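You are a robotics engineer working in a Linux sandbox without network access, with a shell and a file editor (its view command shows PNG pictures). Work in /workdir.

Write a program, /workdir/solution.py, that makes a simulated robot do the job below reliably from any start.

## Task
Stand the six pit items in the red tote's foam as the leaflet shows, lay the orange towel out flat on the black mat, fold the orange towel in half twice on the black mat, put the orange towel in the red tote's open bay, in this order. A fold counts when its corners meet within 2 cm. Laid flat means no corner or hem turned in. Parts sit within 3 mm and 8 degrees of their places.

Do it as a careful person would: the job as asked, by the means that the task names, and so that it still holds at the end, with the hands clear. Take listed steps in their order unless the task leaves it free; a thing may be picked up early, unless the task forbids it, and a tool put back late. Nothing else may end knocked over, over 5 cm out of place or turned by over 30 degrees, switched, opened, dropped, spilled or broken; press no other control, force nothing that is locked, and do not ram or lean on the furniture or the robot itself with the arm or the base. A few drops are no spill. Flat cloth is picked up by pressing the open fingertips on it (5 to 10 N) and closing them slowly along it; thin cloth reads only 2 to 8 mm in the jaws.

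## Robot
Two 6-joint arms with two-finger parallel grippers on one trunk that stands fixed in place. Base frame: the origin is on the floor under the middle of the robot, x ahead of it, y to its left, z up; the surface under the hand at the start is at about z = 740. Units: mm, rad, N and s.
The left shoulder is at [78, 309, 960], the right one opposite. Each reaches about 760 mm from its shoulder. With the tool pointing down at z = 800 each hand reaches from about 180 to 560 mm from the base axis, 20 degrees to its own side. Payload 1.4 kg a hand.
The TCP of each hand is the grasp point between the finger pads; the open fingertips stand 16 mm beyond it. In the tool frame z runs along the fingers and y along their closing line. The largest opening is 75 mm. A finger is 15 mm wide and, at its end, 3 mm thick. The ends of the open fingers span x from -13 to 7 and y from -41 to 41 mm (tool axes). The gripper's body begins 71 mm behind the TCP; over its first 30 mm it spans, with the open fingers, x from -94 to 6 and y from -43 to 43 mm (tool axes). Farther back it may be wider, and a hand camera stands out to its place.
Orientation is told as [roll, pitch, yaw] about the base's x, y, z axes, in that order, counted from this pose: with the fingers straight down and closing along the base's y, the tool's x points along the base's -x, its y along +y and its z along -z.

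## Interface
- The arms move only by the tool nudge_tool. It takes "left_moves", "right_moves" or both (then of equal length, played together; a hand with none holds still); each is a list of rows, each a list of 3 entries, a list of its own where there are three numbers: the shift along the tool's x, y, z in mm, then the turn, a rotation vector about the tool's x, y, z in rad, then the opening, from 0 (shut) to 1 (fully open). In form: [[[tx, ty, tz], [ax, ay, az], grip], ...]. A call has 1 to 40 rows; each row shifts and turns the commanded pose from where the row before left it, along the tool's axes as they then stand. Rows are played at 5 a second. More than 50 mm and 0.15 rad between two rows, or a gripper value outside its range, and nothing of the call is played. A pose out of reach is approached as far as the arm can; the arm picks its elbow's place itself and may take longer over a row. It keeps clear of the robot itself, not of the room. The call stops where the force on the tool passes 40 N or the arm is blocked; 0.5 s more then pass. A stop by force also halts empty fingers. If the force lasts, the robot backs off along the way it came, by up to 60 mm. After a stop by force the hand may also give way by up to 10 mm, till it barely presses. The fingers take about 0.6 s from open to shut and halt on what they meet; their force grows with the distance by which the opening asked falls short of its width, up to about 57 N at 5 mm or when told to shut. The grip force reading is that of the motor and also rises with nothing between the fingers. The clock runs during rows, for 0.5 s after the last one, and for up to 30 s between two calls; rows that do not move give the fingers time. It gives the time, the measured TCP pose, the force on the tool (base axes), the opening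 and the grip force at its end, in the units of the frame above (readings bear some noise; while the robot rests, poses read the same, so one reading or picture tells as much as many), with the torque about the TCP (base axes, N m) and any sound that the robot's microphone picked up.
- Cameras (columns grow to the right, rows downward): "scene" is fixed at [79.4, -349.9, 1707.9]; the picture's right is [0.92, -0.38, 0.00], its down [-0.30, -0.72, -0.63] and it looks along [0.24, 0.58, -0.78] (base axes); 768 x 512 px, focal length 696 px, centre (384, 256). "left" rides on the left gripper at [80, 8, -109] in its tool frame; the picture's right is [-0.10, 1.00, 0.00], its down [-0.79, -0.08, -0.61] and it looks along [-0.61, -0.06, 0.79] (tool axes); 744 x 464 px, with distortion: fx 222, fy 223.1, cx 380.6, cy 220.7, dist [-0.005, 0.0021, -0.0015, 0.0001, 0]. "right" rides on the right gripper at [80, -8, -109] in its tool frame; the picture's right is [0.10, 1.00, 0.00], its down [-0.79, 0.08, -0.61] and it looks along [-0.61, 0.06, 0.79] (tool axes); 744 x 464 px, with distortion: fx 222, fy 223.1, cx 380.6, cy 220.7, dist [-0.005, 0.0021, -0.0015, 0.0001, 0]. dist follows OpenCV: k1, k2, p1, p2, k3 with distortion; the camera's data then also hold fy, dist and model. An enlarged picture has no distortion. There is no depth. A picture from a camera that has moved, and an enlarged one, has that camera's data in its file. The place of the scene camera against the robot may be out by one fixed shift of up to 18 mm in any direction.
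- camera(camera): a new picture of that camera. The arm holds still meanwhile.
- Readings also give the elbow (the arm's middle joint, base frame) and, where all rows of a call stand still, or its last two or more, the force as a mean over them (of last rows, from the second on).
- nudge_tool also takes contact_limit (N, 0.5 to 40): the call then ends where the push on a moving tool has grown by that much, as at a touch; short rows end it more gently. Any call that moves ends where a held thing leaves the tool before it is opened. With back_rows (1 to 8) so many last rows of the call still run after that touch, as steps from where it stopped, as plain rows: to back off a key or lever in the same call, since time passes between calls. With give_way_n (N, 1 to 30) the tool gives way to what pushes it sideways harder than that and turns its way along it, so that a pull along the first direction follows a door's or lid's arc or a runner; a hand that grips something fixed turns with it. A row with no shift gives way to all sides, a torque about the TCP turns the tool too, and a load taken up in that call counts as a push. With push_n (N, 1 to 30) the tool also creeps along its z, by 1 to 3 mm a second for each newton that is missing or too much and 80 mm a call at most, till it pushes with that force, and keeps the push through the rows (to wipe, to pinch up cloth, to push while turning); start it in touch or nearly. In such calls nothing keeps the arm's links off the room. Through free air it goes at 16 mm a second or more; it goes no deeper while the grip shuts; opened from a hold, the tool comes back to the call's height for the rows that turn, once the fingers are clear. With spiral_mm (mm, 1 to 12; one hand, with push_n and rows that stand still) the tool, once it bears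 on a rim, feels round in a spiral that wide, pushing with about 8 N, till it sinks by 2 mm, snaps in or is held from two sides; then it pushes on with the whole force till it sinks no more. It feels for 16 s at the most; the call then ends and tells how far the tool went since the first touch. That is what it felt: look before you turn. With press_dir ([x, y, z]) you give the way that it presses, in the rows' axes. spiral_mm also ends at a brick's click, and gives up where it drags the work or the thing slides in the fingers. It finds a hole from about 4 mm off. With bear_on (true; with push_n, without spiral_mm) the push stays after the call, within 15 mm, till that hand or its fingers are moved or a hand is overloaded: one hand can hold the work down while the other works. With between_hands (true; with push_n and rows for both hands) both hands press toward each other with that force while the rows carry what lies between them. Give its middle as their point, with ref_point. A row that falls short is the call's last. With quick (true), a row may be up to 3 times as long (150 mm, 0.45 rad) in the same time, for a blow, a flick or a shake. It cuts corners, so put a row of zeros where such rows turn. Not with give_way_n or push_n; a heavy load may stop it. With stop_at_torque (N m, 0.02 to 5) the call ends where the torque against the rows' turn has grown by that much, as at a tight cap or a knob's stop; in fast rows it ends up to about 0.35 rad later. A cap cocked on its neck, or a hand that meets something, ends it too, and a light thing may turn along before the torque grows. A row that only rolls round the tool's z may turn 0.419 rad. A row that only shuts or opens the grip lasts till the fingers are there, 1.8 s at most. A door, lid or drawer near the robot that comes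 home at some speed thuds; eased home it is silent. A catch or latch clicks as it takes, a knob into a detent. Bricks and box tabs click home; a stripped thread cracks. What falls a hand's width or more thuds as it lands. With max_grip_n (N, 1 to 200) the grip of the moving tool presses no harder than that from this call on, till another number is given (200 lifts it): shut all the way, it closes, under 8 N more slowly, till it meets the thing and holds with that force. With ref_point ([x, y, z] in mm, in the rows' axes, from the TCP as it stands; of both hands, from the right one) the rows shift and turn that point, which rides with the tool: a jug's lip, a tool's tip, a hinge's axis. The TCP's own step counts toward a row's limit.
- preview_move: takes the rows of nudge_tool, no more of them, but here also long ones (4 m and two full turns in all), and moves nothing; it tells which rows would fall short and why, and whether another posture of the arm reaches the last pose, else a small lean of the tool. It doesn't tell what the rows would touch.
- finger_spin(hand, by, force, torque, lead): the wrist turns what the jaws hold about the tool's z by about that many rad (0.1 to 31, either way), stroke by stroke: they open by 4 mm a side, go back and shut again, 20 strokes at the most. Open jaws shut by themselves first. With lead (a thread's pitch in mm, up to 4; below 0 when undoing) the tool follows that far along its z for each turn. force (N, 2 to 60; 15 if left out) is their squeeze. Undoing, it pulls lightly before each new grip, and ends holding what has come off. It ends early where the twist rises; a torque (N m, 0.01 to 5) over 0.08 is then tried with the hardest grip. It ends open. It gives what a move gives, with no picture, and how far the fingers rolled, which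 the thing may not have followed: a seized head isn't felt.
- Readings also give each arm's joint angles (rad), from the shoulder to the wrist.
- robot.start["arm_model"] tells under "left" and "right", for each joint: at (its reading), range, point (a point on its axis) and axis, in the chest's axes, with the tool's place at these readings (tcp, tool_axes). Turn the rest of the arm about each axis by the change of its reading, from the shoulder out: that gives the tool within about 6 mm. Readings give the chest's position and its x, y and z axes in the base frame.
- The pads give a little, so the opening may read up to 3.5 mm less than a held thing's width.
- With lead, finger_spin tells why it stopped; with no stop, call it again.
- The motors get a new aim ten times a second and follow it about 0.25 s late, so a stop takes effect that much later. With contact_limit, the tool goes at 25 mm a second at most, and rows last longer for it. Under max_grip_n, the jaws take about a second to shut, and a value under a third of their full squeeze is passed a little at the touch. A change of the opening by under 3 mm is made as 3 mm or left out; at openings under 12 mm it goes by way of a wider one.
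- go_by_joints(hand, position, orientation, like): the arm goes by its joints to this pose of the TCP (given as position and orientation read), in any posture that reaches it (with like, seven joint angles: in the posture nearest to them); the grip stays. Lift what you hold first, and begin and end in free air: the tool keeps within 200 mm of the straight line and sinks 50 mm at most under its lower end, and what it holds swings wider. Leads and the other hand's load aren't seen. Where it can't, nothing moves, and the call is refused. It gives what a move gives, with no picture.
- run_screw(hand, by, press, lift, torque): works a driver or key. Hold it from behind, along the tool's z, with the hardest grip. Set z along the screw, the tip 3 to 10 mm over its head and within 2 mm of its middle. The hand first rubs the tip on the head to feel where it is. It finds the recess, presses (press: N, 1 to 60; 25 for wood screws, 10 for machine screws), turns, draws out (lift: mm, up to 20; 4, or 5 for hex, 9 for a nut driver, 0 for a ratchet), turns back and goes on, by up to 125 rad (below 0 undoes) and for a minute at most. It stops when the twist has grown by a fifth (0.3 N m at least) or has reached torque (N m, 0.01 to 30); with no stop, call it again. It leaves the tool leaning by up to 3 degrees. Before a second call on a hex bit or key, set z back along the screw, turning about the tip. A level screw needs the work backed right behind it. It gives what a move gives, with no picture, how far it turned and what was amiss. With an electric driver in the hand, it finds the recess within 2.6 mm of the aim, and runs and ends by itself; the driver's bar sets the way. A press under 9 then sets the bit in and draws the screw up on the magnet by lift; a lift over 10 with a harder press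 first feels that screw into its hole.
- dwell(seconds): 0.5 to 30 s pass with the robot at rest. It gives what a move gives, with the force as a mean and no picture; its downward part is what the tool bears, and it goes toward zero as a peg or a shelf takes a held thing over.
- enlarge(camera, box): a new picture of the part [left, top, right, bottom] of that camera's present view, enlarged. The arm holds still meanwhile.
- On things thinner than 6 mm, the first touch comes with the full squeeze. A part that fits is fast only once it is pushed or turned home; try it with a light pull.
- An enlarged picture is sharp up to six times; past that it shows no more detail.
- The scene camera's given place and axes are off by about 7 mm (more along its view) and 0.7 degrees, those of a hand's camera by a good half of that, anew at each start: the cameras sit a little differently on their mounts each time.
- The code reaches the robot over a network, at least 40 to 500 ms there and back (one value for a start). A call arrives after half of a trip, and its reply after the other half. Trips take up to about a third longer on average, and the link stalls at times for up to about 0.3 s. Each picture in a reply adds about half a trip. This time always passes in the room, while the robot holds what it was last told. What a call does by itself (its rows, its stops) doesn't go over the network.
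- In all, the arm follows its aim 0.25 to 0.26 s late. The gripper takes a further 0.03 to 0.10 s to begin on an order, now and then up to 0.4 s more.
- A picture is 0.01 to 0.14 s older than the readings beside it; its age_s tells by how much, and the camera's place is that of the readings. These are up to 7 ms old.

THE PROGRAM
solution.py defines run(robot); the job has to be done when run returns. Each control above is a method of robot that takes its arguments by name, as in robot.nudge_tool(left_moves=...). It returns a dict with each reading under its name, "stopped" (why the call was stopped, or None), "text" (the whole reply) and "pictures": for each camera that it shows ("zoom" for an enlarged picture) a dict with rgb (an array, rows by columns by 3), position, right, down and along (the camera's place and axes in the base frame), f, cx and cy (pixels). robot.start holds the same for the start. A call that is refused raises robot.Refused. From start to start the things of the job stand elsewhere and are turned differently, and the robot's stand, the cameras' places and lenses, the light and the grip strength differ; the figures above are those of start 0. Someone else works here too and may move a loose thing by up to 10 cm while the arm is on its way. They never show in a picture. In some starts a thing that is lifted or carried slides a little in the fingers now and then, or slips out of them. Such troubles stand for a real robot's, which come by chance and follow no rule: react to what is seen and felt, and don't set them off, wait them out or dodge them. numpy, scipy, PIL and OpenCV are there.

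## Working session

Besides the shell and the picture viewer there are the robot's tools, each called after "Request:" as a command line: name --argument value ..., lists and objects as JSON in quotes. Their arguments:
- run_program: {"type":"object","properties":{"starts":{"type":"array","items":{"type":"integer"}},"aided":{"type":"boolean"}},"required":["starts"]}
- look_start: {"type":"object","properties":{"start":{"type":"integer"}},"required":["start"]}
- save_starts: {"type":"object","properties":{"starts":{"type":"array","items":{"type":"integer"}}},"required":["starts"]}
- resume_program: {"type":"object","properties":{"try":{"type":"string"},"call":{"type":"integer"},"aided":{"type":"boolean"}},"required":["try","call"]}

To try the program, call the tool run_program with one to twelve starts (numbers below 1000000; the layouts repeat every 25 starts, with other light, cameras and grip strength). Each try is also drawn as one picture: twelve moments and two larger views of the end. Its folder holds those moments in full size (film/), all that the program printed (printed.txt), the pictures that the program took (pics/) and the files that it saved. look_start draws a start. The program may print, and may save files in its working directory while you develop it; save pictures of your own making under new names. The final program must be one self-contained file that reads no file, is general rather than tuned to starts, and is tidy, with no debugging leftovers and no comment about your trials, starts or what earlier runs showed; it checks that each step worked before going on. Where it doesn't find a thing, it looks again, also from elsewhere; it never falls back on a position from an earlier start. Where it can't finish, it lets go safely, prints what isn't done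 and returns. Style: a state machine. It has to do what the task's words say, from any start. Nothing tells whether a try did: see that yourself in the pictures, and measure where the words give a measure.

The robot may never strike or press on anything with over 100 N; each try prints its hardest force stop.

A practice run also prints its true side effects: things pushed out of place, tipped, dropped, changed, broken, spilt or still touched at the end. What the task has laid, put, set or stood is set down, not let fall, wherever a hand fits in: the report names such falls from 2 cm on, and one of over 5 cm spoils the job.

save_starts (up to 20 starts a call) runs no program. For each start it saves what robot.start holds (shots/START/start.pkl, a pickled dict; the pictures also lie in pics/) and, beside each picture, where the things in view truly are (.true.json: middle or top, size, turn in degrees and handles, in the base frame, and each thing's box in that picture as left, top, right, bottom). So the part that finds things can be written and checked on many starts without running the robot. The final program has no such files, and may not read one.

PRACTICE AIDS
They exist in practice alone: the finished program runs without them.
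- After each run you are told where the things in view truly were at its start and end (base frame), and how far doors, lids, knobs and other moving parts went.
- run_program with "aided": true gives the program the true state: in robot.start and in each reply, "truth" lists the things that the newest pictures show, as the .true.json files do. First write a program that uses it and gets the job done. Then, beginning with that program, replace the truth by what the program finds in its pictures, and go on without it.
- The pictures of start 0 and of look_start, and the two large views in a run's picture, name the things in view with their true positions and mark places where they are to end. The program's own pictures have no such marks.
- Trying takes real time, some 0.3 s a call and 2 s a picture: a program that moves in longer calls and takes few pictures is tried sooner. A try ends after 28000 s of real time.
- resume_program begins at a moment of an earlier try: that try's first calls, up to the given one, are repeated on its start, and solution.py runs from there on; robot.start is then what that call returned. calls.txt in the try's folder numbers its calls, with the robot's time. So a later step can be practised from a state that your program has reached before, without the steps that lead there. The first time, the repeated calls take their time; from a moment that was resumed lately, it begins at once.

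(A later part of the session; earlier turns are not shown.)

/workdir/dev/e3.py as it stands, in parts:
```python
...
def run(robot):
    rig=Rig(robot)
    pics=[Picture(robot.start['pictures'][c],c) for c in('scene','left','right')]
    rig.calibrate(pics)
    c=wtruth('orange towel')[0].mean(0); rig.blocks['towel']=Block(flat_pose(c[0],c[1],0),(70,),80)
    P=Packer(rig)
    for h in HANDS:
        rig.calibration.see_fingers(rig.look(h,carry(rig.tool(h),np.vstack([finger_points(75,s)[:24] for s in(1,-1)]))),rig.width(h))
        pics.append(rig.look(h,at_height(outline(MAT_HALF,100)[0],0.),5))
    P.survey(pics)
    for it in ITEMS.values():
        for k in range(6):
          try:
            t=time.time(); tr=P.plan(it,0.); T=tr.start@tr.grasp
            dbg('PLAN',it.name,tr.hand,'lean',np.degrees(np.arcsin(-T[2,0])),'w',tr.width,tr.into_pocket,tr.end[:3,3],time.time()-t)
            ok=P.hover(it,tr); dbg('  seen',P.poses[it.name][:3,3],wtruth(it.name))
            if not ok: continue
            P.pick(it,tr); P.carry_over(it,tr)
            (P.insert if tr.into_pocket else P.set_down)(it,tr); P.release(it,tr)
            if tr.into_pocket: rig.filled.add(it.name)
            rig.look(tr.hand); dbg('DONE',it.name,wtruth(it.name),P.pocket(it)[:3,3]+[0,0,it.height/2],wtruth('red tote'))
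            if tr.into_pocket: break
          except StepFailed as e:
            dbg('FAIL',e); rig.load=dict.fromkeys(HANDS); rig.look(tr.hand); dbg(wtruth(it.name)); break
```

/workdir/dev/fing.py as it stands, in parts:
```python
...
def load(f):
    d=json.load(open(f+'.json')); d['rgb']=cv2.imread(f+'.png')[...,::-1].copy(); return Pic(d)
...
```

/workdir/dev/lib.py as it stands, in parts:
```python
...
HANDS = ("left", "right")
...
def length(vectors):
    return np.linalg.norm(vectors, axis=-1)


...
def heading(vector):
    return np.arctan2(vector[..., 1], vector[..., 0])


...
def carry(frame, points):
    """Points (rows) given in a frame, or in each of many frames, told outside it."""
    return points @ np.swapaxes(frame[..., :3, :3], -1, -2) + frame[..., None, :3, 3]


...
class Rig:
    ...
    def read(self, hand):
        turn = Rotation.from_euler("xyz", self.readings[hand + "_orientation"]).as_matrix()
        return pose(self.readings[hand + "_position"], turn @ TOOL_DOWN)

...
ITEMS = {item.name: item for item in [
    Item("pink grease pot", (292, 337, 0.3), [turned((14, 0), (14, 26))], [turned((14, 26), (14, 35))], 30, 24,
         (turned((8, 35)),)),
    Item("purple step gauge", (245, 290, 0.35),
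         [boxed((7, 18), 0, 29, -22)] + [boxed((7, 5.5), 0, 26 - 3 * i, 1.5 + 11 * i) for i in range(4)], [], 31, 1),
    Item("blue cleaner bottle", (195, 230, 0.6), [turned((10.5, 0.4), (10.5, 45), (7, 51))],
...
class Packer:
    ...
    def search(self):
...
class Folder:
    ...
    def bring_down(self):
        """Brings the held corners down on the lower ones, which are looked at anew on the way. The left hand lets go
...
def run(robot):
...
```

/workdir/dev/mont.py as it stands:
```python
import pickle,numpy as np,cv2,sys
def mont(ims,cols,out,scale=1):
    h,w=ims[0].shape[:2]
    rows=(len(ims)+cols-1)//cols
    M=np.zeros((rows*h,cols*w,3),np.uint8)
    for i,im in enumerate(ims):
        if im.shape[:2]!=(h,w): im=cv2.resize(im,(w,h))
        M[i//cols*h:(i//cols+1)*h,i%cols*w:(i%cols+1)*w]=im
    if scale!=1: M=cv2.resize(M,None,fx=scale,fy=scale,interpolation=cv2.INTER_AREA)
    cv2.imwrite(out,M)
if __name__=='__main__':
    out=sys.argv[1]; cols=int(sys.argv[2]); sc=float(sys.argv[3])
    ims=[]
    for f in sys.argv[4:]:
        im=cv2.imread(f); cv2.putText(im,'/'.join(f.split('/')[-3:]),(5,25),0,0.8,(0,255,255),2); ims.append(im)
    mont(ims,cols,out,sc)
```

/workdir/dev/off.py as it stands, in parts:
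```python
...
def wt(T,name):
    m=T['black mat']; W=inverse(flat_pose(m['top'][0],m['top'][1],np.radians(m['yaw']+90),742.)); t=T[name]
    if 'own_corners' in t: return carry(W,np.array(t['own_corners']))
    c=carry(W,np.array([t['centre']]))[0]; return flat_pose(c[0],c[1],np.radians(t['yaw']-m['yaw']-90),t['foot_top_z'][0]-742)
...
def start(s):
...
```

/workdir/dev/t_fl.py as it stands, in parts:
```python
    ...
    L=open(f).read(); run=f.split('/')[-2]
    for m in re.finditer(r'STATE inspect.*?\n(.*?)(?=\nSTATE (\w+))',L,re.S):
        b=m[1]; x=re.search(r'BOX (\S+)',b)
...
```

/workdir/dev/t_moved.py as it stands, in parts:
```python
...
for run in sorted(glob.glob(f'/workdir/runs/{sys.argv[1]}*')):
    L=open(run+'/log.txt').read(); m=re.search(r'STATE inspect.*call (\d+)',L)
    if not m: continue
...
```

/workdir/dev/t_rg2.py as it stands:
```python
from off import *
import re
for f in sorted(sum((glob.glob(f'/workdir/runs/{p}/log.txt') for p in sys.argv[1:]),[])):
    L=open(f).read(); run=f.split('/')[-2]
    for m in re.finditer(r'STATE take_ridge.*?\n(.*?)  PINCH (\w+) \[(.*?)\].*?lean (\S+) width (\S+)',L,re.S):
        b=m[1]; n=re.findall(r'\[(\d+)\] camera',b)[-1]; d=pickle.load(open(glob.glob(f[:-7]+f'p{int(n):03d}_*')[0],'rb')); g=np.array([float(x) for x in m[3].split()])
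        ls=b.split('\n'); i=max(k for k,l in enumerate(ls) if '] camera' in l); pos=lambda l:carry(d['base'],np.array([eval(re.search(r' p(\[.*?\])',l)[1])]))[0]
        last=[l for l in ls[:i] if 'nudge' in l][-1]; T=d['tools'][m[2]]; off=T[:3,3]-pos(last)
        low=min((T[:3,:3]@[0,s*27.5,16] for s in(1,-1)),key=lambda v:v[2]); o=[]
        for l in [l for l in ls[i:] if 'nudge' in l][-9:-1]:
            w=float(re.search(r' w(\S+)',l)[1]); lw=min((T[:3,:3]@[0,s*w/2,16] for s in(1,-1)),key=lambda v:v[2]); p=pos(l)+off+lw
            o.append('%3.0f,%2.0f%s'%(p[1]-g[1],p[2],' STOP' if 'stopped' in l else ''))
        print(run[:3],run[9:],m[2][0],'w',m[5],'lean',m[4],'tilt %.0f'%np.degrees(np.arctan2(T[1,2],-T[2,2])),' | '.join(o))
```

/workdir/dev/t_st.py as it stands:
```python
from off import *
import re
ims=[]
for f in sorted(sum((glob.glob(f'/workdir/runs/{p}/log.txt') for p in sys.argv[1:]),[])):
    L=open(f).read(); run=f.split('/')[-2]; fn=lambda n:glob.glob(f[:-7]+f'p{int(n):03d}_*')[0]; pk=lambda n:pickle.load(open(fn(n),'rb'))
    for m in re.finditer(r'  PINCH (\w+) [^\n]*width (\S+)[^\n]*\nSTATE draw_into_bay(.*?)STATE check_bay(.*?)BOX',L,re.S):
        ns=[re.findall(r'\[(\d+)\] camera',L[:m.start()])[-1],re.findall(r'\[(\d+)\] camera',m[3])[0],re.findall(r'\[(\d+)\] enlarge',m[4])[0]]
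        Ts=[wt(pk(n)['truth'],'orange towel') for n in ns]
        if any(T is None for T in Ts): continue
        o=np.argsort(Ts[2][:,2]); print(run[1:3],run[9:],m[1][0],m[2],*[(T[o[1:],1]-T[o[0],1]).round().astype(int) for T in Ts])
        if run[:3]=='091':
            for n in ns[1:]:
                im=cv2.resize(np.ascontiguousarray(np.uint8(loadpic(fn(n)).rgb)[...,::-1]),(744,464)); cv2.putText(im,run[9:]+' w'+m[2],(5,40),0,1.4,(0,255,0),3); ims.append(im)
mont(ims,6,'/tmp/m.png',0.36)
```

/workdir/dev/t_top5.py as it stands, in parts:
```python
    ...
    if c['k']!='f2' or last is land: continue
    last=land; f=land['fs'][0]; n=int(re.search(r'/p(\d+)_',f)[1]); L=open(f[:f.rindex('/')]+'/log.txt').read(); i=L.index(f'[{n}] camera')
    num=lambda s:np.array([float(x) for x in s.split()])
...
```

```bash
cd /workdir/dev; sed -e 's/\[-4:-1\]/[-9:-1]/' -e "s/'y%4.0f z%3.0f F%s%s'%(p\[1\]-g\[1\],p\[2\],np.round(d\['base'\]\[:3,:3\]@eval(re.search(r' F(\\\\\[.\*?\\\\\])',l)\[1\]))\[1:\].astype(int),/'%3.0f,%2.0f%s'%(p[1]-g[1],p[2],/" t_rg.py > t_rg2.py; python3 t_rg2.py '091*' | cut -c1-250; grep -h "stopped in row" ../runs/090_start17[59]/log.txt ../runs/090_start195/log.txt | tail -4 | cut -c1-520;  grep -h "contact_limit=18" ../runs/091_start202/log.txt | head -1 | cut -c1-520
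```

```text
091 200 l w 7.6 lean 12.0 tilt 59 -36,22 | -36, 4 | -34, 4 STOP | -35,12 | -19, 3 STOP | -34,19 | -13, 3 STOP | -11, 8
091 201 r w 7.0 lean -3.0 tilt 60 -35,21 | -37, 3 | -23, 4 STOP | -38, 4 | -19, 4 STOP | -37,14 | -15, 4 STOP | -10,14
091 202 r w 4.7 lean 0.0 tilt 60 -37,20 | -36, 4 | -24, 5 STOP | -34, 4 | -21, 5 STOP | -33, 6 | -20, 5 STOP | -14,17
091 203 r w 8.6 lean 0.0 tilt 60 -36,24 | -36,21 | -34, 3 | -17, 4 STOP | -34, 4 | -10, 4 STOP |  -5,13
091 204 l w 8.2 lean 12.0 tilt 59 -37,24 | -36,22 | -35, 4 | -34, 3 STOP | -33,12 | -12, 3 STOP |  -8, 9
091 204 l w 0.0 lean 24.0 tilt -17 -33,30 | -34,29 | -36,28 | -35,23 | -42,13 | -30,11 | -29, 4 | -20, 1
091 204 l w 0.0 lean 22.0 tilt 6 -31,29 | -32,29 | -35,27 | -30,24 | -35,28 | -30,25 | -34,28 | -30,25
091 204 l w 3.2 lean 22.0 tilt -1 -34,28 | -34,28 | -35,28 | -35,30 STOP |  -3,16 |  -0,34
091 206 r w 9.6 lean -3.0 tilt 62 -37,20 | -35,22 | -33, 4 STOP | -32, 4 |  -3, 5 STOP |  -0,16
091 214 r w 8.6 lean 3.0 tilt 59 -34,32 | -39,16 | -36,22 | -36, 4 |  -7, 4 |   5, 9
091 215 r w 9.0 lean 6.0 tilt 58 -40,20 | -36,21 | -35, 4 |  -4, 5 |   8, 8
091 216 r w 6.9 lean -3.0 tilt 60 -36,23 | -35, 3 | -23, 5 STOP | -35, 5 | -14, 5 STOP | -35,14 |  -1, 4 |   7, 8
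091 220 r w 0.0 lean 3.0 tilt 60 -36,23 | -35, 2 | -31, 3 STOP | -38, 5 | -26, 2 STOP | -39,15 | -22, 3 STOP
091 220 r w 7.8 lean 3.0 tilt 60 -36,22 | -36, 3 | -31, 4 STOP | -33,16 | -13, 4 STOP |  -8,12
  [294] nudge_tool lx10 p[492.8, -175.8, 799.5] F[-1.2, 1.4, -0.5] w4.2 g50.8 contact_limit=4.5 t=483.1 real=3.3 stopped in row 2 (left hand): the force on the tool changed by as much as was asked; the commanded pose now lies on the row's line, as far along as the tool got 
  [696] nudge_tool rx23 p[516.0, -52.1, 1222.5] F[-1.4, -1.1, -1.0] w0.0 g39.5 quick=False t=1272.7 real=16.1 stopped in row 22 (right hand): the held thing left the tool; the commanded pose is now the measured one 
Setback: the right arm fell short (stopped in row 22 (right hand): the held thing left the tool; the commanded pose is now the measured one).
  [939] nudge_tool rx8 p[447.0, -203.2, 776.0] F[-0.9, -0.3, -0.4] w54.8 g0.1  t=1729.4 real=0.8 stopped in row 6 (right hand): the force on the tool passed its limit at 40 N (the readings are from after the stop); the commanded pose is now the measured one 
  [520] nudge_tool rx8 p[469.9, 148.3, 776.2] F[4.9, 2.5, -0.7] w54.6 g0.0 contact_limit=18 t=814.0 real=2.2 stopped in row 6 (right hand): the force on the tool changed by as much as was asked; the commanded pose now lies on the row's line, as far along as the tool got 
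```

```bash
cd /workdir/dev; python3 t_st.py '084*' '087*'; for s in 213 200 206 215 204; do echo == $s; grep -B22 ESTGAP ../runs/091_start$s/log.txt | grep -E "outer|top|GAP" | cut -c1-170; done; python3 t_f3.py '091*' | cut -c1-200; ls t_f1* t_b* 2>/dev/null
```

```text
84 100 r 7.3 [6 6 5] [6 6 2] [6 6 1]
84 102 r 9.0 [ 5  8 -1] [ 5  9 -3] [ 6  9 -1]
84 112 r 8.0 [  4 -14 -18] [  5 -14 -19] [  3 -16 -20]
84 113 r 3.1 [ 6 10  4] [ 6 10  2] [6 8 2]
84 114 r 7.6 [ 3  7 -1] [ 2  6 -8] [  3   3 -10]
84 121 r 8.9 [-10  13  -4] [-9 11 -6] [-3 10 -7]
87 126 r 9.3 [ 3  8 -1] [ 3  7 -4] [  2   3 -11]
87 143 r 7.0 [17 12 16] [29 20 29] [33 20 31]
== 213
  outer [[-120.0, 214.0], [-138.0, 200.0]] true-mean [3, 7, 6] [-8, -50, 62] [-2, -86, 51] [-11, -3, 7]
   GAP survey 17 [[14, 11, 1], [14, 6, 16], [13, 4, 22]] at [-141.  203.    6.]
  top [-127.  210.] true-seen [0, 4, 7] [0, -1, 22] [-1, -3, 28] [-14, -7, 6]
  outer [[-123.0, 212.0], [-142.0, 186.0]] true-mean [5, 15, 7] [5, 10, 22] [4, 8, 28] [-9, 4, 6]
  ESTGAP 22.48
  outer [[-138.0, 212.0], [-152.0, 197.0]] true-mean [-8, -5, 3] [0, -79, 90] [1, 6, 9]
  outer [[-137.0, 211.0], [-152.0, 198.0]] true-mean [-9, -4, 3] [24, -83, 64] [0, -43, 68] [0, 6, 9]
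   GAP survey 14 [[9, 11, 4], [8, 8, 15], [9, 7, 22]] at [-157.  198.    3.]
  top [-148.  206.] true-seen [-9, -8, 3] [0, -1, 25] [-1, 0, 18] [0, 3, 7]
  outer [[-144.0, 208.0], [-156.0, 196.0]] true-mean [-7, -4, 3] [2, 3, 25] [1, 4, 18] [2, 7, 7]
  ESTGAP 19.76
== 200
  outer [[-58.0, 176.0], [-73.0, 170.0]] true-mean [11, -89, 63] [-8, -2, 3] [5, 4, 6] [10, -77, 76]
   GAP survey 14 [[9, 6, 7], [8, 12, 23], [7, 2, 25]] at [-74. 172.   3.]
  top [-67. 175.] true-seen [0, -1, 28] [-7, -3, 3] [2, 3, 10] [1, 9, 26]
  outer [[-64.0, 185.0], [-65.0, 184.0]] true-mean [-2, -10, 28] [-9, -12, 3] [0, -6, 10] [-1, 0, 26]
  ESTGAP 17.04
== 206
  outer [[-69.0, 202.0], [-82.0, 193.0]] true-mean [3, 7, 3] [-3, -43, 68] [7, -87, 52] [-6, 0, 3]
   GAP survey 14 [[-10, -9, 0], [-8, -9, 18], [-3, -14, 29]] at [-73. 206.   3.]
  top [-73. 200.] true-seen [0, 6, 3] [-8, -3, 21] [-3, -8, 32] [-10, -3, 3]
  outer [[-69.0, 203.0], [-82.0, 195.0]] true-mean [2, 7, 3] [-6, -2, 21] [-1, -7, 32] [-8, -2, 3]
  ESTGAP 16.4
== 215
  outer [[4.0, 179.0], [-5.0, 173.0]] true-mean [-7, -2, 6] [0, -69, 66] [2, -72, 53] [1, 4, 3]
   GAP survey 23 [[-8, -6, 5], [-1, 2, 18], [-2, 17, 19]] at [  1. 180.   3.]
  top [ -1. 182.] true-seen [-6, -8, 8] [0, 15, 22] [1, 0, 21] [2, -2, 3]
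  outer [[0.0, 196.0], [-1.0, 195.0]] true-mean [-7, -22, 8] [-1, 1, 22] [0, -14, 21] [1, -16, 3]
  ESTGAP 23.01
  outer [[-23.0, 188.0], [-29.0, 185.0]] true-mean [2, -99, 78] [4, 4, 3] [-5, -2, 10] [0, -96, 89]
  outer [[-20.0, 190.0], [-29.0, 184.0]] true-mean [2, -69, 58] [2, 3, 3] [-7, -3, 10] [0, -65, 69]
   GAP survey 20 [[-9, -5, 4], [0, 13, 16], [-1, -3, 22]] at [-22. 191.   3.]
  top [-24. 187.] true-seen [1, 1, 25] [2, 4, 3] [-7, -1, 7] [2, 17, 19]
  outer [[-20.0, 202.0], [-22.0, 201.0]] true-mean [-2, -13, 25] [-1, -10, 3] [-10, -15, 7] [-1, 3, 19]
  ESTGAP 19.34
== 204
  outer [[-46.0, 204.0], [-66.0, 188.0]] true-mean [7, 9, 3] [0, -48, 62] [20, -89, 65] [-11, -6, 9]
   GAP survey 24 [[-19, -16, 5], [-10, -14, 16], [-3, -5, 19]] at [-49. 206.   3.]
  top [-53. 201.] true-seen [4, 5, 3] [-6, -9, 19] [1, 0, 22] [-15, -11, 8]
  outer [[-51.0, 202.0], [-67.0, 179.0]] true-mean [10, 16, 3] [0, 2, 19] [7, 11, 22] [-9, 0, 8]
  ESTGAP 25.98
  outer [[-68.0, 169.0], [-69.0, 168.0]] true-mean [26, -94, 66] [-2, 1, 3] [8, -2, 12] [18, -57, 69]
   GAP survey 16 [[10, 5, 4], [15, -7, 18], [7, -6, 26]] at [-71. 170.   3.]
  top [-65. 165.] true-seen [1, -1, 29] [-6, 5, 3] [4, 10, 7] [9, -2, 21]
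  outer [[-59.0, 169.0], [-69.0, 155.0]] true-mean [0, 2, 29] [-7, 8, 3] [3, 13, 7] [8, 1, 21]
  ESTGAP 10.44
91 200 l cl   0 ln  6 w 7.8 pinch-c2,c3 ( 45,  7) ( 47, 23) z( 0.11,-0.41) tip-c0 ( 54,-38) z37 out ( -3, 29) c2,c3-tip (-46, 50) (-47, 40) c0 moved (  0,  1) c1 (  9,  6)
91 201 l cl  -1 ln  0 w 7.8 pinch-c2,c3 ( 50, 13) ( 47, 25) z(-0.01,-0.40) tip-c0 ( 49,-36) z34 out ( -2, 28) c2,c3-tip (-43, 46) (-46, 37) c0 moved (  0,  0) c1 (  4,  8)
91 202 l cl   1 ln 12 w 7.4 pinch-c2,c3 ( 50, 16) ( 44, 27) z( 0.22,-0.40) tip-c0 ( 47,-44) z34 out ( -2, 32) c2,c3-tip (-46, 40) (-43, 34) c0 moved (  1,  6) c1 (  3,  4)
91 203 l cl   3 ln  6 w 8.3 pinch-c2,c3 ( 50, 10) ( 47, 24) z( 0.13,-0.41) tip-c0 ( 53,-32) z34 out ( -2, 31) c2,c3-tip (-52, 37) (-51, 31) c0 moved (  0,  0) c1 (  1,  5)
91 204 l cl  -5 ln 12 w 6.1 pinch-c2,c3 ( 40, -9) ( 48, 19) z( 0.19,-0.40) tip-c0 ( 37,-50) z33 out (  0, 28) c2,c3-tip (-47, 36) (-40, 45) c0 moved (  0,  1) c1 (-19,-16)
91 204 l cl   0 ln  6 w 6.5 pinch-c2,c3 ( 25,  4) ( 47, 23) z( 0.13,-0.42) tip-c0 ( 50,-39) z35 out ( -4, 29) c2,c3-tip (-35, 32) (-43, 33) c0 moved (  0,  0) c1 ( 10,  5)
91 206 l cl  -4 ln 35 w 6.3 pinch-c2,c3 ( 51,  4) ( 49, 19) z( 0.67,-0.26) tip-c0 ( 49,-40) z27 out ( -1, 15) c2,c3-tip (-47, 40) (-42, 35) c0 moved ( -1,  1) c1 ( 10,  8)
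91 213 l cl  -3 ln 29 w 6.3 pinch-c2,c3 ( 47,  2) ( 48, 18) z( 0.60,-0.30) tip-c0 ( 56,-34) z35 out (  6, 24) c2,c3-tip (-42, 40) (-43, 38) c0 moved ( -1, -1) c1 ( 13, 11)
91 213 l cl   1 ln 29 w 6.3 pinch-c2,c3 ( 51,  3) ( 48, 19) z( 0.61,-0.28) tip-c0 ( 57,-30) z27 out (  4, 39) c2,c3-tip (-49, 38) (-48, 37) c0 moved ( -4, -2) c1 (  9, 11)
91 214 l cl   4 ln 12 w 7.9 pinch-c2,c3 ( 49, 16) ( 45, 23) z( 0.24,-0.40) tip-c0 ( 52,-33) z34 out ( -8, 27) c2,c3-tip (-52, 35) (-55, 26) c0 moved (  0,  0) c1 ( -1, -1)
91 215 l cl   0 ln  6 w 7.6 pinch-c2,c3 ( 48, 20) ( 50, 20) z( 0.11,-0.38) tip-c0 ( 47,-41) z35 out ( -6, 25) c2,c3-tip (-48, 43) (-49, 58) c0 moved (  0,  0) c1 ( -8, -6)
91 215 l cl   0 ln  0 w 8.4 pinch-c2,c3 ( 50, 19) ( 48, 20) z( 0.01,-0.39) tip-c0 ( 46,-41) z34 out ( -5, 24) c2,c3-tip (-46, 54) (-47, 38) c0 moved (  0,  1) c1 ( -9, -5)
91 216 l cl   2 ln 12 w 6.3 pinch-c2,c3 ( 47, 15) ( 46, 24) z( 0.24,-0.39) tip-c0 ( 51,-36) z35 out ( -4, 31) c2,c3-tip (-45, 44) (-49, 36) c0 moved (  0,  0) c1 (  0,  4)
91 220 l cl -11 ln 41 w 7.8 pinch-c2,c3 ( 46, 16) ( 47, 22) z( 0.69,-0.41) tip-c0 ( 45,-36) z37 out ( -7, 33) c2,c3-tip (-44, 46) (-45, 33) c0 moved (  0,  4) c1 (  1,  4)
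t_body.pyTraceback (most recent call last):
  File "/workdir/dev/t_st.py", line 14, in <module>
    mont(ims,6,'/tmp/m.png',0.36)
    ~~~~^^^^^^^^^^^^^^^^^^^^^^^^^
  File "/workdir/dev/mont.py", line 3, in mont
    h,w=ims[0].shape[:2]
        ~~~^^^
IndexError: list index out of range
```

```bash
cd /workdir/dev; cat > t_f4.py <<'EOF'
from off import *
import re
def pk(f,n): return pickle.load(open(glob.glob(f[:-7]+f'p{int(n):03d}_*')[0],'rb'))
rows=[]
for f in sorted(sum((glob.glob(f'/workdir/runs/{p}/log.txt') for p in sys.argv[1:]),[])):
    L=open(f).read(); run=f.split('/')[-2]
    for m in re.finditer(r'\nSTATE bring_down[^\n]*\n(.*?)STATE (\w+)(.*?)\nSTATE',L,re.S):
        if m[2]!='check_folds' or 'GAP' not in m[3]: continue
        T2=wt(pk(f,re.findall(r'\[(\d+)\] enlarge',m[3])[-1])['truth'],'orange towel'); b=m[1]; ls=b.split('\n')
        for h in HANDS:
            n=re.findall(r'\[(\d+)\] camera camera='+h,b)[-1]; d=pk(f,n); T1=wt(d['truth'],'orange towel')
            if T1 is None: continue
            pr=np.argsort(T1[:,1])[2:] if h=='left' else np.argsort(T1[:,1])[:2]; pr=pr[np.argsort(T1[pr,2])]
            i=[k for k,l in enumerate(ls) if f'[{n}] camera' in l][0]; pos=lambda l:carry(d['base'],np.array([eval(re.search(h[0]+r'x\d+ p(\[.*?\])',l)[1])]))[0]
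            mine=lambda ls:[l for l in ls if re.search(' '+h[0]+r'x\d+ p',l)]
            T=d['tools'][h]; tip0=T[:3,3]+16*T[:3,2]; off=tip0-pos(mine(ls[:i])[-1]); nd=mine(ls[i:]); W=lambda l:float(re.search(h[0]+r'x\d+ p.*? w(\S+)',l)[1])
            k=[j for j,l in enumerate(nd) if W(l)>20][0]; tip=pos(nd[k-1])+off; out=pos(nd[k])+off
            p=re.findall(r'PINCH '+h+r' \[(.*?)\] closing (\S+) lean (\S+) width (\S+) tips \[.*?\] true \[(.*?)\]',L[:m.start()])[-1]
            fl=np.array(eval(p[4]))[:2]; cl=np.degrees(heading(T[:3,1]))%180-90
            rows.append(dict(h=h,tag=run[1:3]+' '+run[9:]+' L%2d'%(int(run[9:])%25),fl=fl,pcl=float(p[1])%180-90,pln=float(p[2]),w=W(nd[k-1]),z=T[:3,2],y=T[:3,1]*np.sign(T[1,1]),cl=cl,tip=tip-T2[pr[0]],out=out-tip,c1=T2[pr[1]]-tip,held=T1[pr[1]]-tip0,gap=T2[pr[1]]-T2[pr[0]],mv=T2[pr[0]]-T1[pr[0]]))
I=lambda v:'('+','.join('%3d'%x for x in np.round(v))+')'
pickle.dump(rows,open('f4.pkl','wb'))
for r in sorted(rows,key=lambda r:(r['h'],r['z'][0])):
    if r['h']=='left' or r['tag'][:2]=='91': print(r['tag'],r['h'][0],'fl',I(r['fl']),'cl%4d%4d w%.1f'%(r['pcl'],r['cl'],r['w']),'z',I(100*r['z'][:2]),'held',I(r['held']),'tip',I(r['tip']),'out',I(r['out']),'c1',I(r['c1'][:2]),'gap',I(r['gap'][:2]))
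EOF
python3 t_f4.py '089*' '090*' '091*'
```

```text
91 215 L15 l fl (-17, -1) cl  -1   0 w4.5 z (-21,  0) held ( -9, 14,-15) tip ( 15,-28, 22) out ( -1, 26, 30) c1 (-24, 23) gap ( -9, -5)
91 215 L15 l fl (-33,-12) cl  -1   0 w3.9 z (-21,  0) held (-27,  0,  3) tip ( 18,-31, 24) out ( -8, 20, 22) c1 (-28, 26) gap (-10, -5)
89 165 L15 l fl (-26,-16) cl   1  -2 w4.4 z (-12, -5) held (-18,  2,  7) tip ( 18,-37, 23) out (  0, 42, 19) c1 (-23, 32) gap ( -5, -5)
89 152 L 2 l fl (-17,-10) cl   0   2 w4.1 z ( -2, -1) held (-13,  0,  6) tip ( 20,-37, 23) out ( -6, 32, 24) c1 (-21, 31) gap ( -1, -6)
89 152 L 2 l fl (-15,-10) cl   0   3 w4.0 z ( -2, -1) held (-11,  0,  7) tip ( 16,-38, 22) out ( -6, 31, 26) c1 (-16, 35) gap (  0, -3)
91 203 L 3 l fl (-18,-11) cl   2   2 w4.1 z ( -1, -3) held (-15,  0,  6) tip ( 18,-34, 24) out ( -8, 30, 24) c1 (-17, 39) gap (  1,  5)
90 180 L 5 l fl (-19,-11) cl   0   2 w4.0 z ( -1, -2) held (-15,  1,  1) tip ( 22,-31, 24) out ( -7, 28, 23) c1 (-17, 38) gap (  5,  7)
91 201 L 1 l fl (-16,-10) cl   0  -2 w4.1 z ( -1, -2) held (-12,  1,  2) tip ( 14,-34, 22) out ( -2, 27, 23) c1 ( -9, 40) gap (  5,  6)
90 197 L22 l fl (-13, -9) cl  -1   1 w4.2 z ( -1, -3) held (-11,  0,  8) tip ( 19,-33, 21) out ( -5, 29, 27) c1 (-13, 36) gap (  6,  3)
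89 153 L 3 l fl (-16,-11) cl   1   1 w6.4 z ( -1,  0) held (-11,  0, -1) tip ( 17,-38, 21) out ( -4, 30, 28) c1 (-15, 39) gap (  2,  1)
89 153 L 3 l fl (-15,-10) cl   3   1 w3.8 z ( -1, -3) held (-13,  1,  4) tip ( 19,-37, 26) out ( -6, 30, 22) c1 (-18, 34) gap (  1, -3)
89 153 L 3 l fl (-11, -9) cl   4   2 w4.2 z (  0, -3) held (-15,  0,  4) tip ( 18,-36, 24) out ( -9, 31, 20) c1 (-23, 31) gap ( -5, -5)
91 216 L16 l fl (-18,-10) cl  -1   2 w3.9 z (  0, -2) held (-15,  1,  5) tip ( 17,-36, 23) out (-10, 28, 23) c1 (-16, 38) gap (  1,  2)
90 178 L 3 l fl (-15,-10) cl   2   4 w3.9 z (  0, -3) held (-10,  0,  6) tip ( 23,-30, 23) out (-10, 29, 23) c1 (-10, 40) gap ( 13, 10)
90 180 L 5 l fl (-17, -9) cl   0   0 w4.0 z (  0, -3) held (-12,  1,  3) tip ( 19,-29, 22) out ( -9, 30, 22) c1 (-13, 38) gap (  6,  9)
90 177 L 2 l fl (-17,-13) cl   0   5 w4.1 z (  0, -2) held (-13,  0,  6) tip ( 25,-27, 23) out (-11, 28, 23) c1 (-18, 35) gap (  7,  8)
91 202 L 2 l fl (-20, -9) cl  -1  -1 w4.3 z (  1, -3) held (-15,  3,  1) tip ( 16,-34, 21) out ( -4, 29, 22) c1 (-13, 32) gap (  3, -2)
89 151 L 1 l fl (-20, -7) cl  -1   1 w4.2 z (  2, -1) held (-15,  1,  1) tip ( 18,-37, 18) out ( -4, 30, 27) c1 (-18, 31) gap (  0, -6)
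89 151 L 1 l fl (-28, -4) cl  -2  -9 w8.3 z (  2, -2) held (-20,  7,  0) tip ( 21,-31, 18) out (  8, -1, 79) c1 (-15, 34) gap (  6,  3)
90 196 L21 l fl (-21,-12) cl   2  -3 w3.9 z ( 22, -3) held (-16,  2,  8) tip ( 22,-30, 20) out ( -3, 27, 22) c1 (-17, 40) gap (  5, 10)
90 196 L21 l fl (-16,-11) cl   0   2 w3.9 z ( 22, -1) held (-13,  0,  9) tip ( 25,-29, 22) out (-11, 27, 21) c1 (-18, 37) gap (  7,  8)
89 164 L14 l fl (-16,-11) cl  -3  -1 w3.8 z ( 30, -4) held (-10,  0,  5) tip ( 20,-39, 25) out ( -6, 31, 19) c1 (-16, 36) gap (  4, -3)
91 214 L14 l fl (-25, -7) cl   1   3 w4.3 z ( 31, -1) held (-19,  0, -5) tip ( 21,-33, 21) out ( -7, 29, 22) c1 (-22, 26) gap ( -1, -7)
91 200 L 0 l fl (-19,-12) cl  -1   0 w4.2 z ( 39, -3) held (-16,  2, -2) tip ( 20,-31, 23) out ( -3, 27, 22) c1 ( -2, 40) gap ( 18,  9)
90 175 L 0 l fl (-13, -9) cl  -2   2 w4.0 z ( 39,  0) held (-14,  0,  6) tip ( 25,-23, 24) out ( -5, 27, 19) c1 (-15, 37) gap ( 10, 14)
90 179 L 4 l fl (-18,-12) cl  -1   0 w4.0 z ( 40, -1) held (-16,  1, -2) tip ( 25,-23, 22) out ( -4, 27, 23) c1 ( -8, 34) gap ( 17, 11)
89 154 L 4 l fl (-17,-15) cl   1   1 w3.9 z ( 40, -2) held (-16,  1,  6) tip ( 27,-36, 22) out ( -6, 28, 20) c1 (-23, 39) gap (  4,  3)
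89 150 L 0 l fl (-12,-10) cl  -4   2 w4.0 z ( 40,  0) held (-10,  1,  6) tip ( 20,-30, 23) out ( -5, 27, 21) c1 (-17, 33) gap (  3,  3)
91 204 L 4 l fl (-16, -9) cl   0   1 w4.0 z ( 40, -1) held (-15,  0, -4) tip ( 22,-28, 20) out ( -3, 28, 27) c1 (-12, 28) gap ( 10,  0)
90 193 L18 l fl (-15,-12) cl   0   0 w4.0 z ( 41, -3) held (-11,  1,  9) tip ( 29,-29, 22) out ( -5, 31, 25) c1 (-15, 35) gap ( 14,  6)
91 204 L 4 l fl (-19,-12) cl  -1  -2 w4.2 z ( 41, -2) held (-16,  3, -4) tip ( 22,-23, 15) out ( -3, 24, 19) c1 ( -4, 38) gap ( 18, 15)
89 162 L12 l fl (-16,-13) cl   1   0 w5.1 z ( 41, -3) held (-12,  1, 10) tip ( 20,-42, 26) out ( -8, 36, 18) c1 (-25, 35) gap ( -5, -7)
91 213 L13 l fl (-12,-12) cl  -1   2 w3.6 z ( 44,  7) held ( -8,  1,  3) tip ( 22,-27, 23) out (  2, 29, 42) c1 (-13, 36) gap (  8, 10)
90 188 L13 l fl (-24, -8) cl  -3   1 w8.1 z ( 44,  0) held (-19,  1,  4) tip ( 22,-33, 23) out ( -6, 29, 23) c1 (-15, 32) gap (  6, -1)
91 220 L20 l fl (-16, -6) cl   4   1 w3.9 z ( 46,  2) held (-10,  0, -5) tip ( 12,-27, 28) out (  1, 27, 39) c1 (-11, 27) gap (  1,  0)
90 188 L13 l fl (-16, -9) cl  -4  -1 w3.9 z ( 48,  3) held (-14,  2, -4) tip ( 24,-27, 18) out ( -1, 28, 40) c1 ( -8, 36) gap ( 16,  9)
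91 213 L13 l fl (-19, -9) cl  -1  -2 w4.2 z ( 49, -2) held (-14,  2, -4) tip ( 19,-29, 10) out ( -3, 28, 36) c1 ( -5, 39) gap ( 14, 10)
89 159 L 9 l fl ( -6, -9) cl   2   0 w3.7 z ( 49,  4) held ( -7, -1,  2) tip ( 19,-33, 15) out ( -2, 24, 10) c1 (-12, 38) gap (  8,  5)
91 206 L 6 l fl (-14, -8) cl  -1   0 w4.0 z ( 50,  4) held (-11,  1, -4) tip ( 12,-31, 21) out ( -3, 17, -4) c1 ( -3, 39) gap (  9,  8)
90 195 L20 l fl (-16, -7) cl   5   2 w4.0 z ( 50,  0) held (-13,  1,  9) tip ( 26,-27, 31) out ( -9, 31, 14) c1 (-17, 39) gap (  8, 11)
89 170 L20 l fl (-19, -6) cl   4   0 w4.2 z ( 52,  0) held (-14,  2, -7) tip ( 26,-35, 16) out (  0, 30, 36) c1 (-14, 31) gap ( 12, -4)
89 163 L13 l fl ( -1,-12) cl  -1  -1 w4.8 z ( 52,  3) held ( -1, -1, 23) tip ( 21,-34, 17) out ( -6, 25, 21) c1 (-23, 34) gap ( -2, -1)
90 181 L 6 l fl (-15, -6) cl  -3   0 w4.2 z ( 53,  2) held (-14,  1, -3) tip ( 24,-24, 17) out ( -2, 26, 39) c1 (-12, 35) gap ( 12, 11)
89 170 L20 l fl (-22, -6) cl  -1  -1 w4.2 z ( 54, -2) held (-13,  2, -6) tip ( 18,-35, 26) out ( -2, 32, 28) c1 (-16, 25) gap (  1,-10)
90 181 L 6 l fl (-19, -7) cl   3  -1 w6.4 z ( 55,  1) held (-14,  2, -7) tip ( 29,-35, 24) out ( -5, 19, -9) c1 (-22, 26) gap (  6, -9)
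89 156 L 6 l fl (-26, -5) cl   1  -3 w4.4 z ( 55, 11) held (-25,  5,  4) tip ( 28,-36, 23) out ( -3, 24, -9) c1 (-31, 29) gap ( -3, -7)
90 195 L20 l fl (-21, -6) cl   2  -4 w4.2 z ( 61, -5) held (-11,  2, -8) tip ( 31,-27, 13) out (  8, 29, 53) c1 ( -3, 32) gap ( 28,  5)
91 215 L15 r fl (-13,  0) cl  -1  -5 w4.2 z (-19, 17) held (-11,  1, -5) tip ( 21, 26, 21) out ( -7,-40, 14) c1 (-23,-25) gap ( -2,  1)
91 200 L 0 r fl ( -4,  4) cl -31 -40 w4.2 z (-11, 44) held ( -3,  5, -8) tip ( 35, 27, 22) out (-19,-26, 25) c1 (-33,-11) gap (  2, 16)
91 215 L15 r fl ( -9,  2) cl  -1   0 w4.2 z (-10, 20) held ( -7,  1, -6) tip ( 21, 31, 21) out ( -9,-33, 15) c1 (-23,-31) gap ( -2,  0)
91 216 L16 r fl (-14,  1) cl  -1   1 w5.1 z (-10,  2) held (-10, -1, -5) tip ( 24, 39, 20) out ( -5,-33, 26) c1 (-25,-30) gap ( -1,  9)
91 201 L 1 r fl (-16,  0) cl   0  -2 w4.1 z ( -1,  2) held (-13,  0,  3) tip ( 23, 34, 23) out ( -8,-35, 25) c1 (-26,-22) gap ( -3, 12)
91 203 L 3 r fl (-17, -2) cl   2   2 w7.7 z (  0,  2) held (-12, -1, 17) tip ( 20, 38, 22) out ( -4,-35, 27) c1 (-23,-24) gap ( -3, 14)
91 220 L20 r fl (-11,  9) cl   4   2 w3.9 z (  0,  4) held (-11, -1,  9) tip ( 22, 40, 20) out ( -9,-40, 23) c1 (-20,-34) gap (  1,  6)
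91 202 L 2 r fl (-23,  2) cl  -1   0 w4.3 z (  6,  4) held (-18, -1, -5) tip ( 21, 43, 13) out ( -7,-31, 27) c1 (-26,-33) gap ( -5, 10)
91 204 L 4 r fl (  2,-18) cl  79  76 w3.6 z ( 18, 56) held ( -3, -7,  1) tip ( 41, 26, 16) out (-32, -1, 12) c1 (-33,  2) gap (  8, 28)
91 204 L 4 r fl (-24,-25) cl  70  71 w3.6 z ( 24, 52) held (-18,-16,-19) tip ( 56, 30, 15) out (-31,  3, 16) c1 (-34,-11) gap ( 22, 19)
91 214 L14 r fl (-19, -1) cl   1   4 w7.6 z ( 32,  2) held (-16, -1, -1) tip ( 24, 34, 21) out ( -2,-28, 27) c1 (-28,-27) gap ( -4,  7)
91 213 L13 r fl ( -8, 13) cl  -1  -2 w5.4 z ( 41,  2) held (-10,  0, 10) tip ( 23, 42, 20) out ( -5,-38, 22) c1 (-21,-26) gap (  1, 16)
91 213 L13 r fl (-15,  8) cl  -1   1 w4.2 z ( 41,  4) held (-14, -1,  0) tip ( 20, 42, 15) out ( -3,-41, 23) c1 (-23,-25) gap ( -3, 17)
91 206 L 6 r fl (-10, 11) cl  -1  -2 w4.6 z ( 41,  2) held (-11, -1,  6) tip ( 19, 40, 14) out ( -2,-42, 24) c1 (-22,-25) gap ( -3, 16)
```

```bash
cd /workdir/dev; cat > t_tb.py <<'EOF'
from off import *
import re
for r in sys.argv[1:]:
  for run in sorted(glob.glob(f'/workdir/runs/{r}')):
    L=open(run+'/log.txt').read(); i=L.find('STATE inspect'); 
    if i<0: continue
    n0=int(re.search(r'call (\d+)',L[i:])[1]); last={}; out=[]
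    fs=sorted(glob.glob(run+'/p*.pkl'),key=lambda f:int(re.search(r'/p(\d+)_',f)[1])); fs=[f for f in fs if int(re.search(r'/p(\d+)_',f)[1])>n0-6]
    for f in fs[::1 if len(r)>8 else 4]+fs[-3:]:
        n=int(re.search(r'/p(\d+)_',f)[1]); d=pickle.load(open(f,'rb')); tr=d['truth']; tr={t['name']:t for t in tr} if isinstance(tr,list) else tr
        if 'red tote' not in tr: continue
        o=np.array(tr['red tote']['middle']); a=np.radians(tr['red tote'].get('turn',tr['red tote'].get('turned',0)))
        for k in ITEMS:
            if k in tr:
                p=np.array(tr[k]['middle'])
                if k in last and length(p-last[k][0])>2.5 and length(p-o-last[k][0]+last[k][1])>2.5: out.append((n,re.findall(r'STATE (\w+)',L[:L.index(f'[{n}] ')])[-2:],k[:5],(p-last[k][0]).round().tolist()))
                last[k]=p,o
    print(run[14:],out[:5])
EOF
python3 t_tb.py 091_start212 091_start204 '091*' '090*' 2>&1 | cut -c1-400
```

```text
Traceback (most recent call last):
  File "/workdir/dev/t_tb.py", line 12, in <module>
    o=np.array(tr['red tote']['middle']); a=np.radians(tr['red tote'].get('turn',tr['red tote'].get('turned',0)))
               ~~~~~~~~~~~~~~^^^^^^^^^^
KeyError: 'middle'
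```

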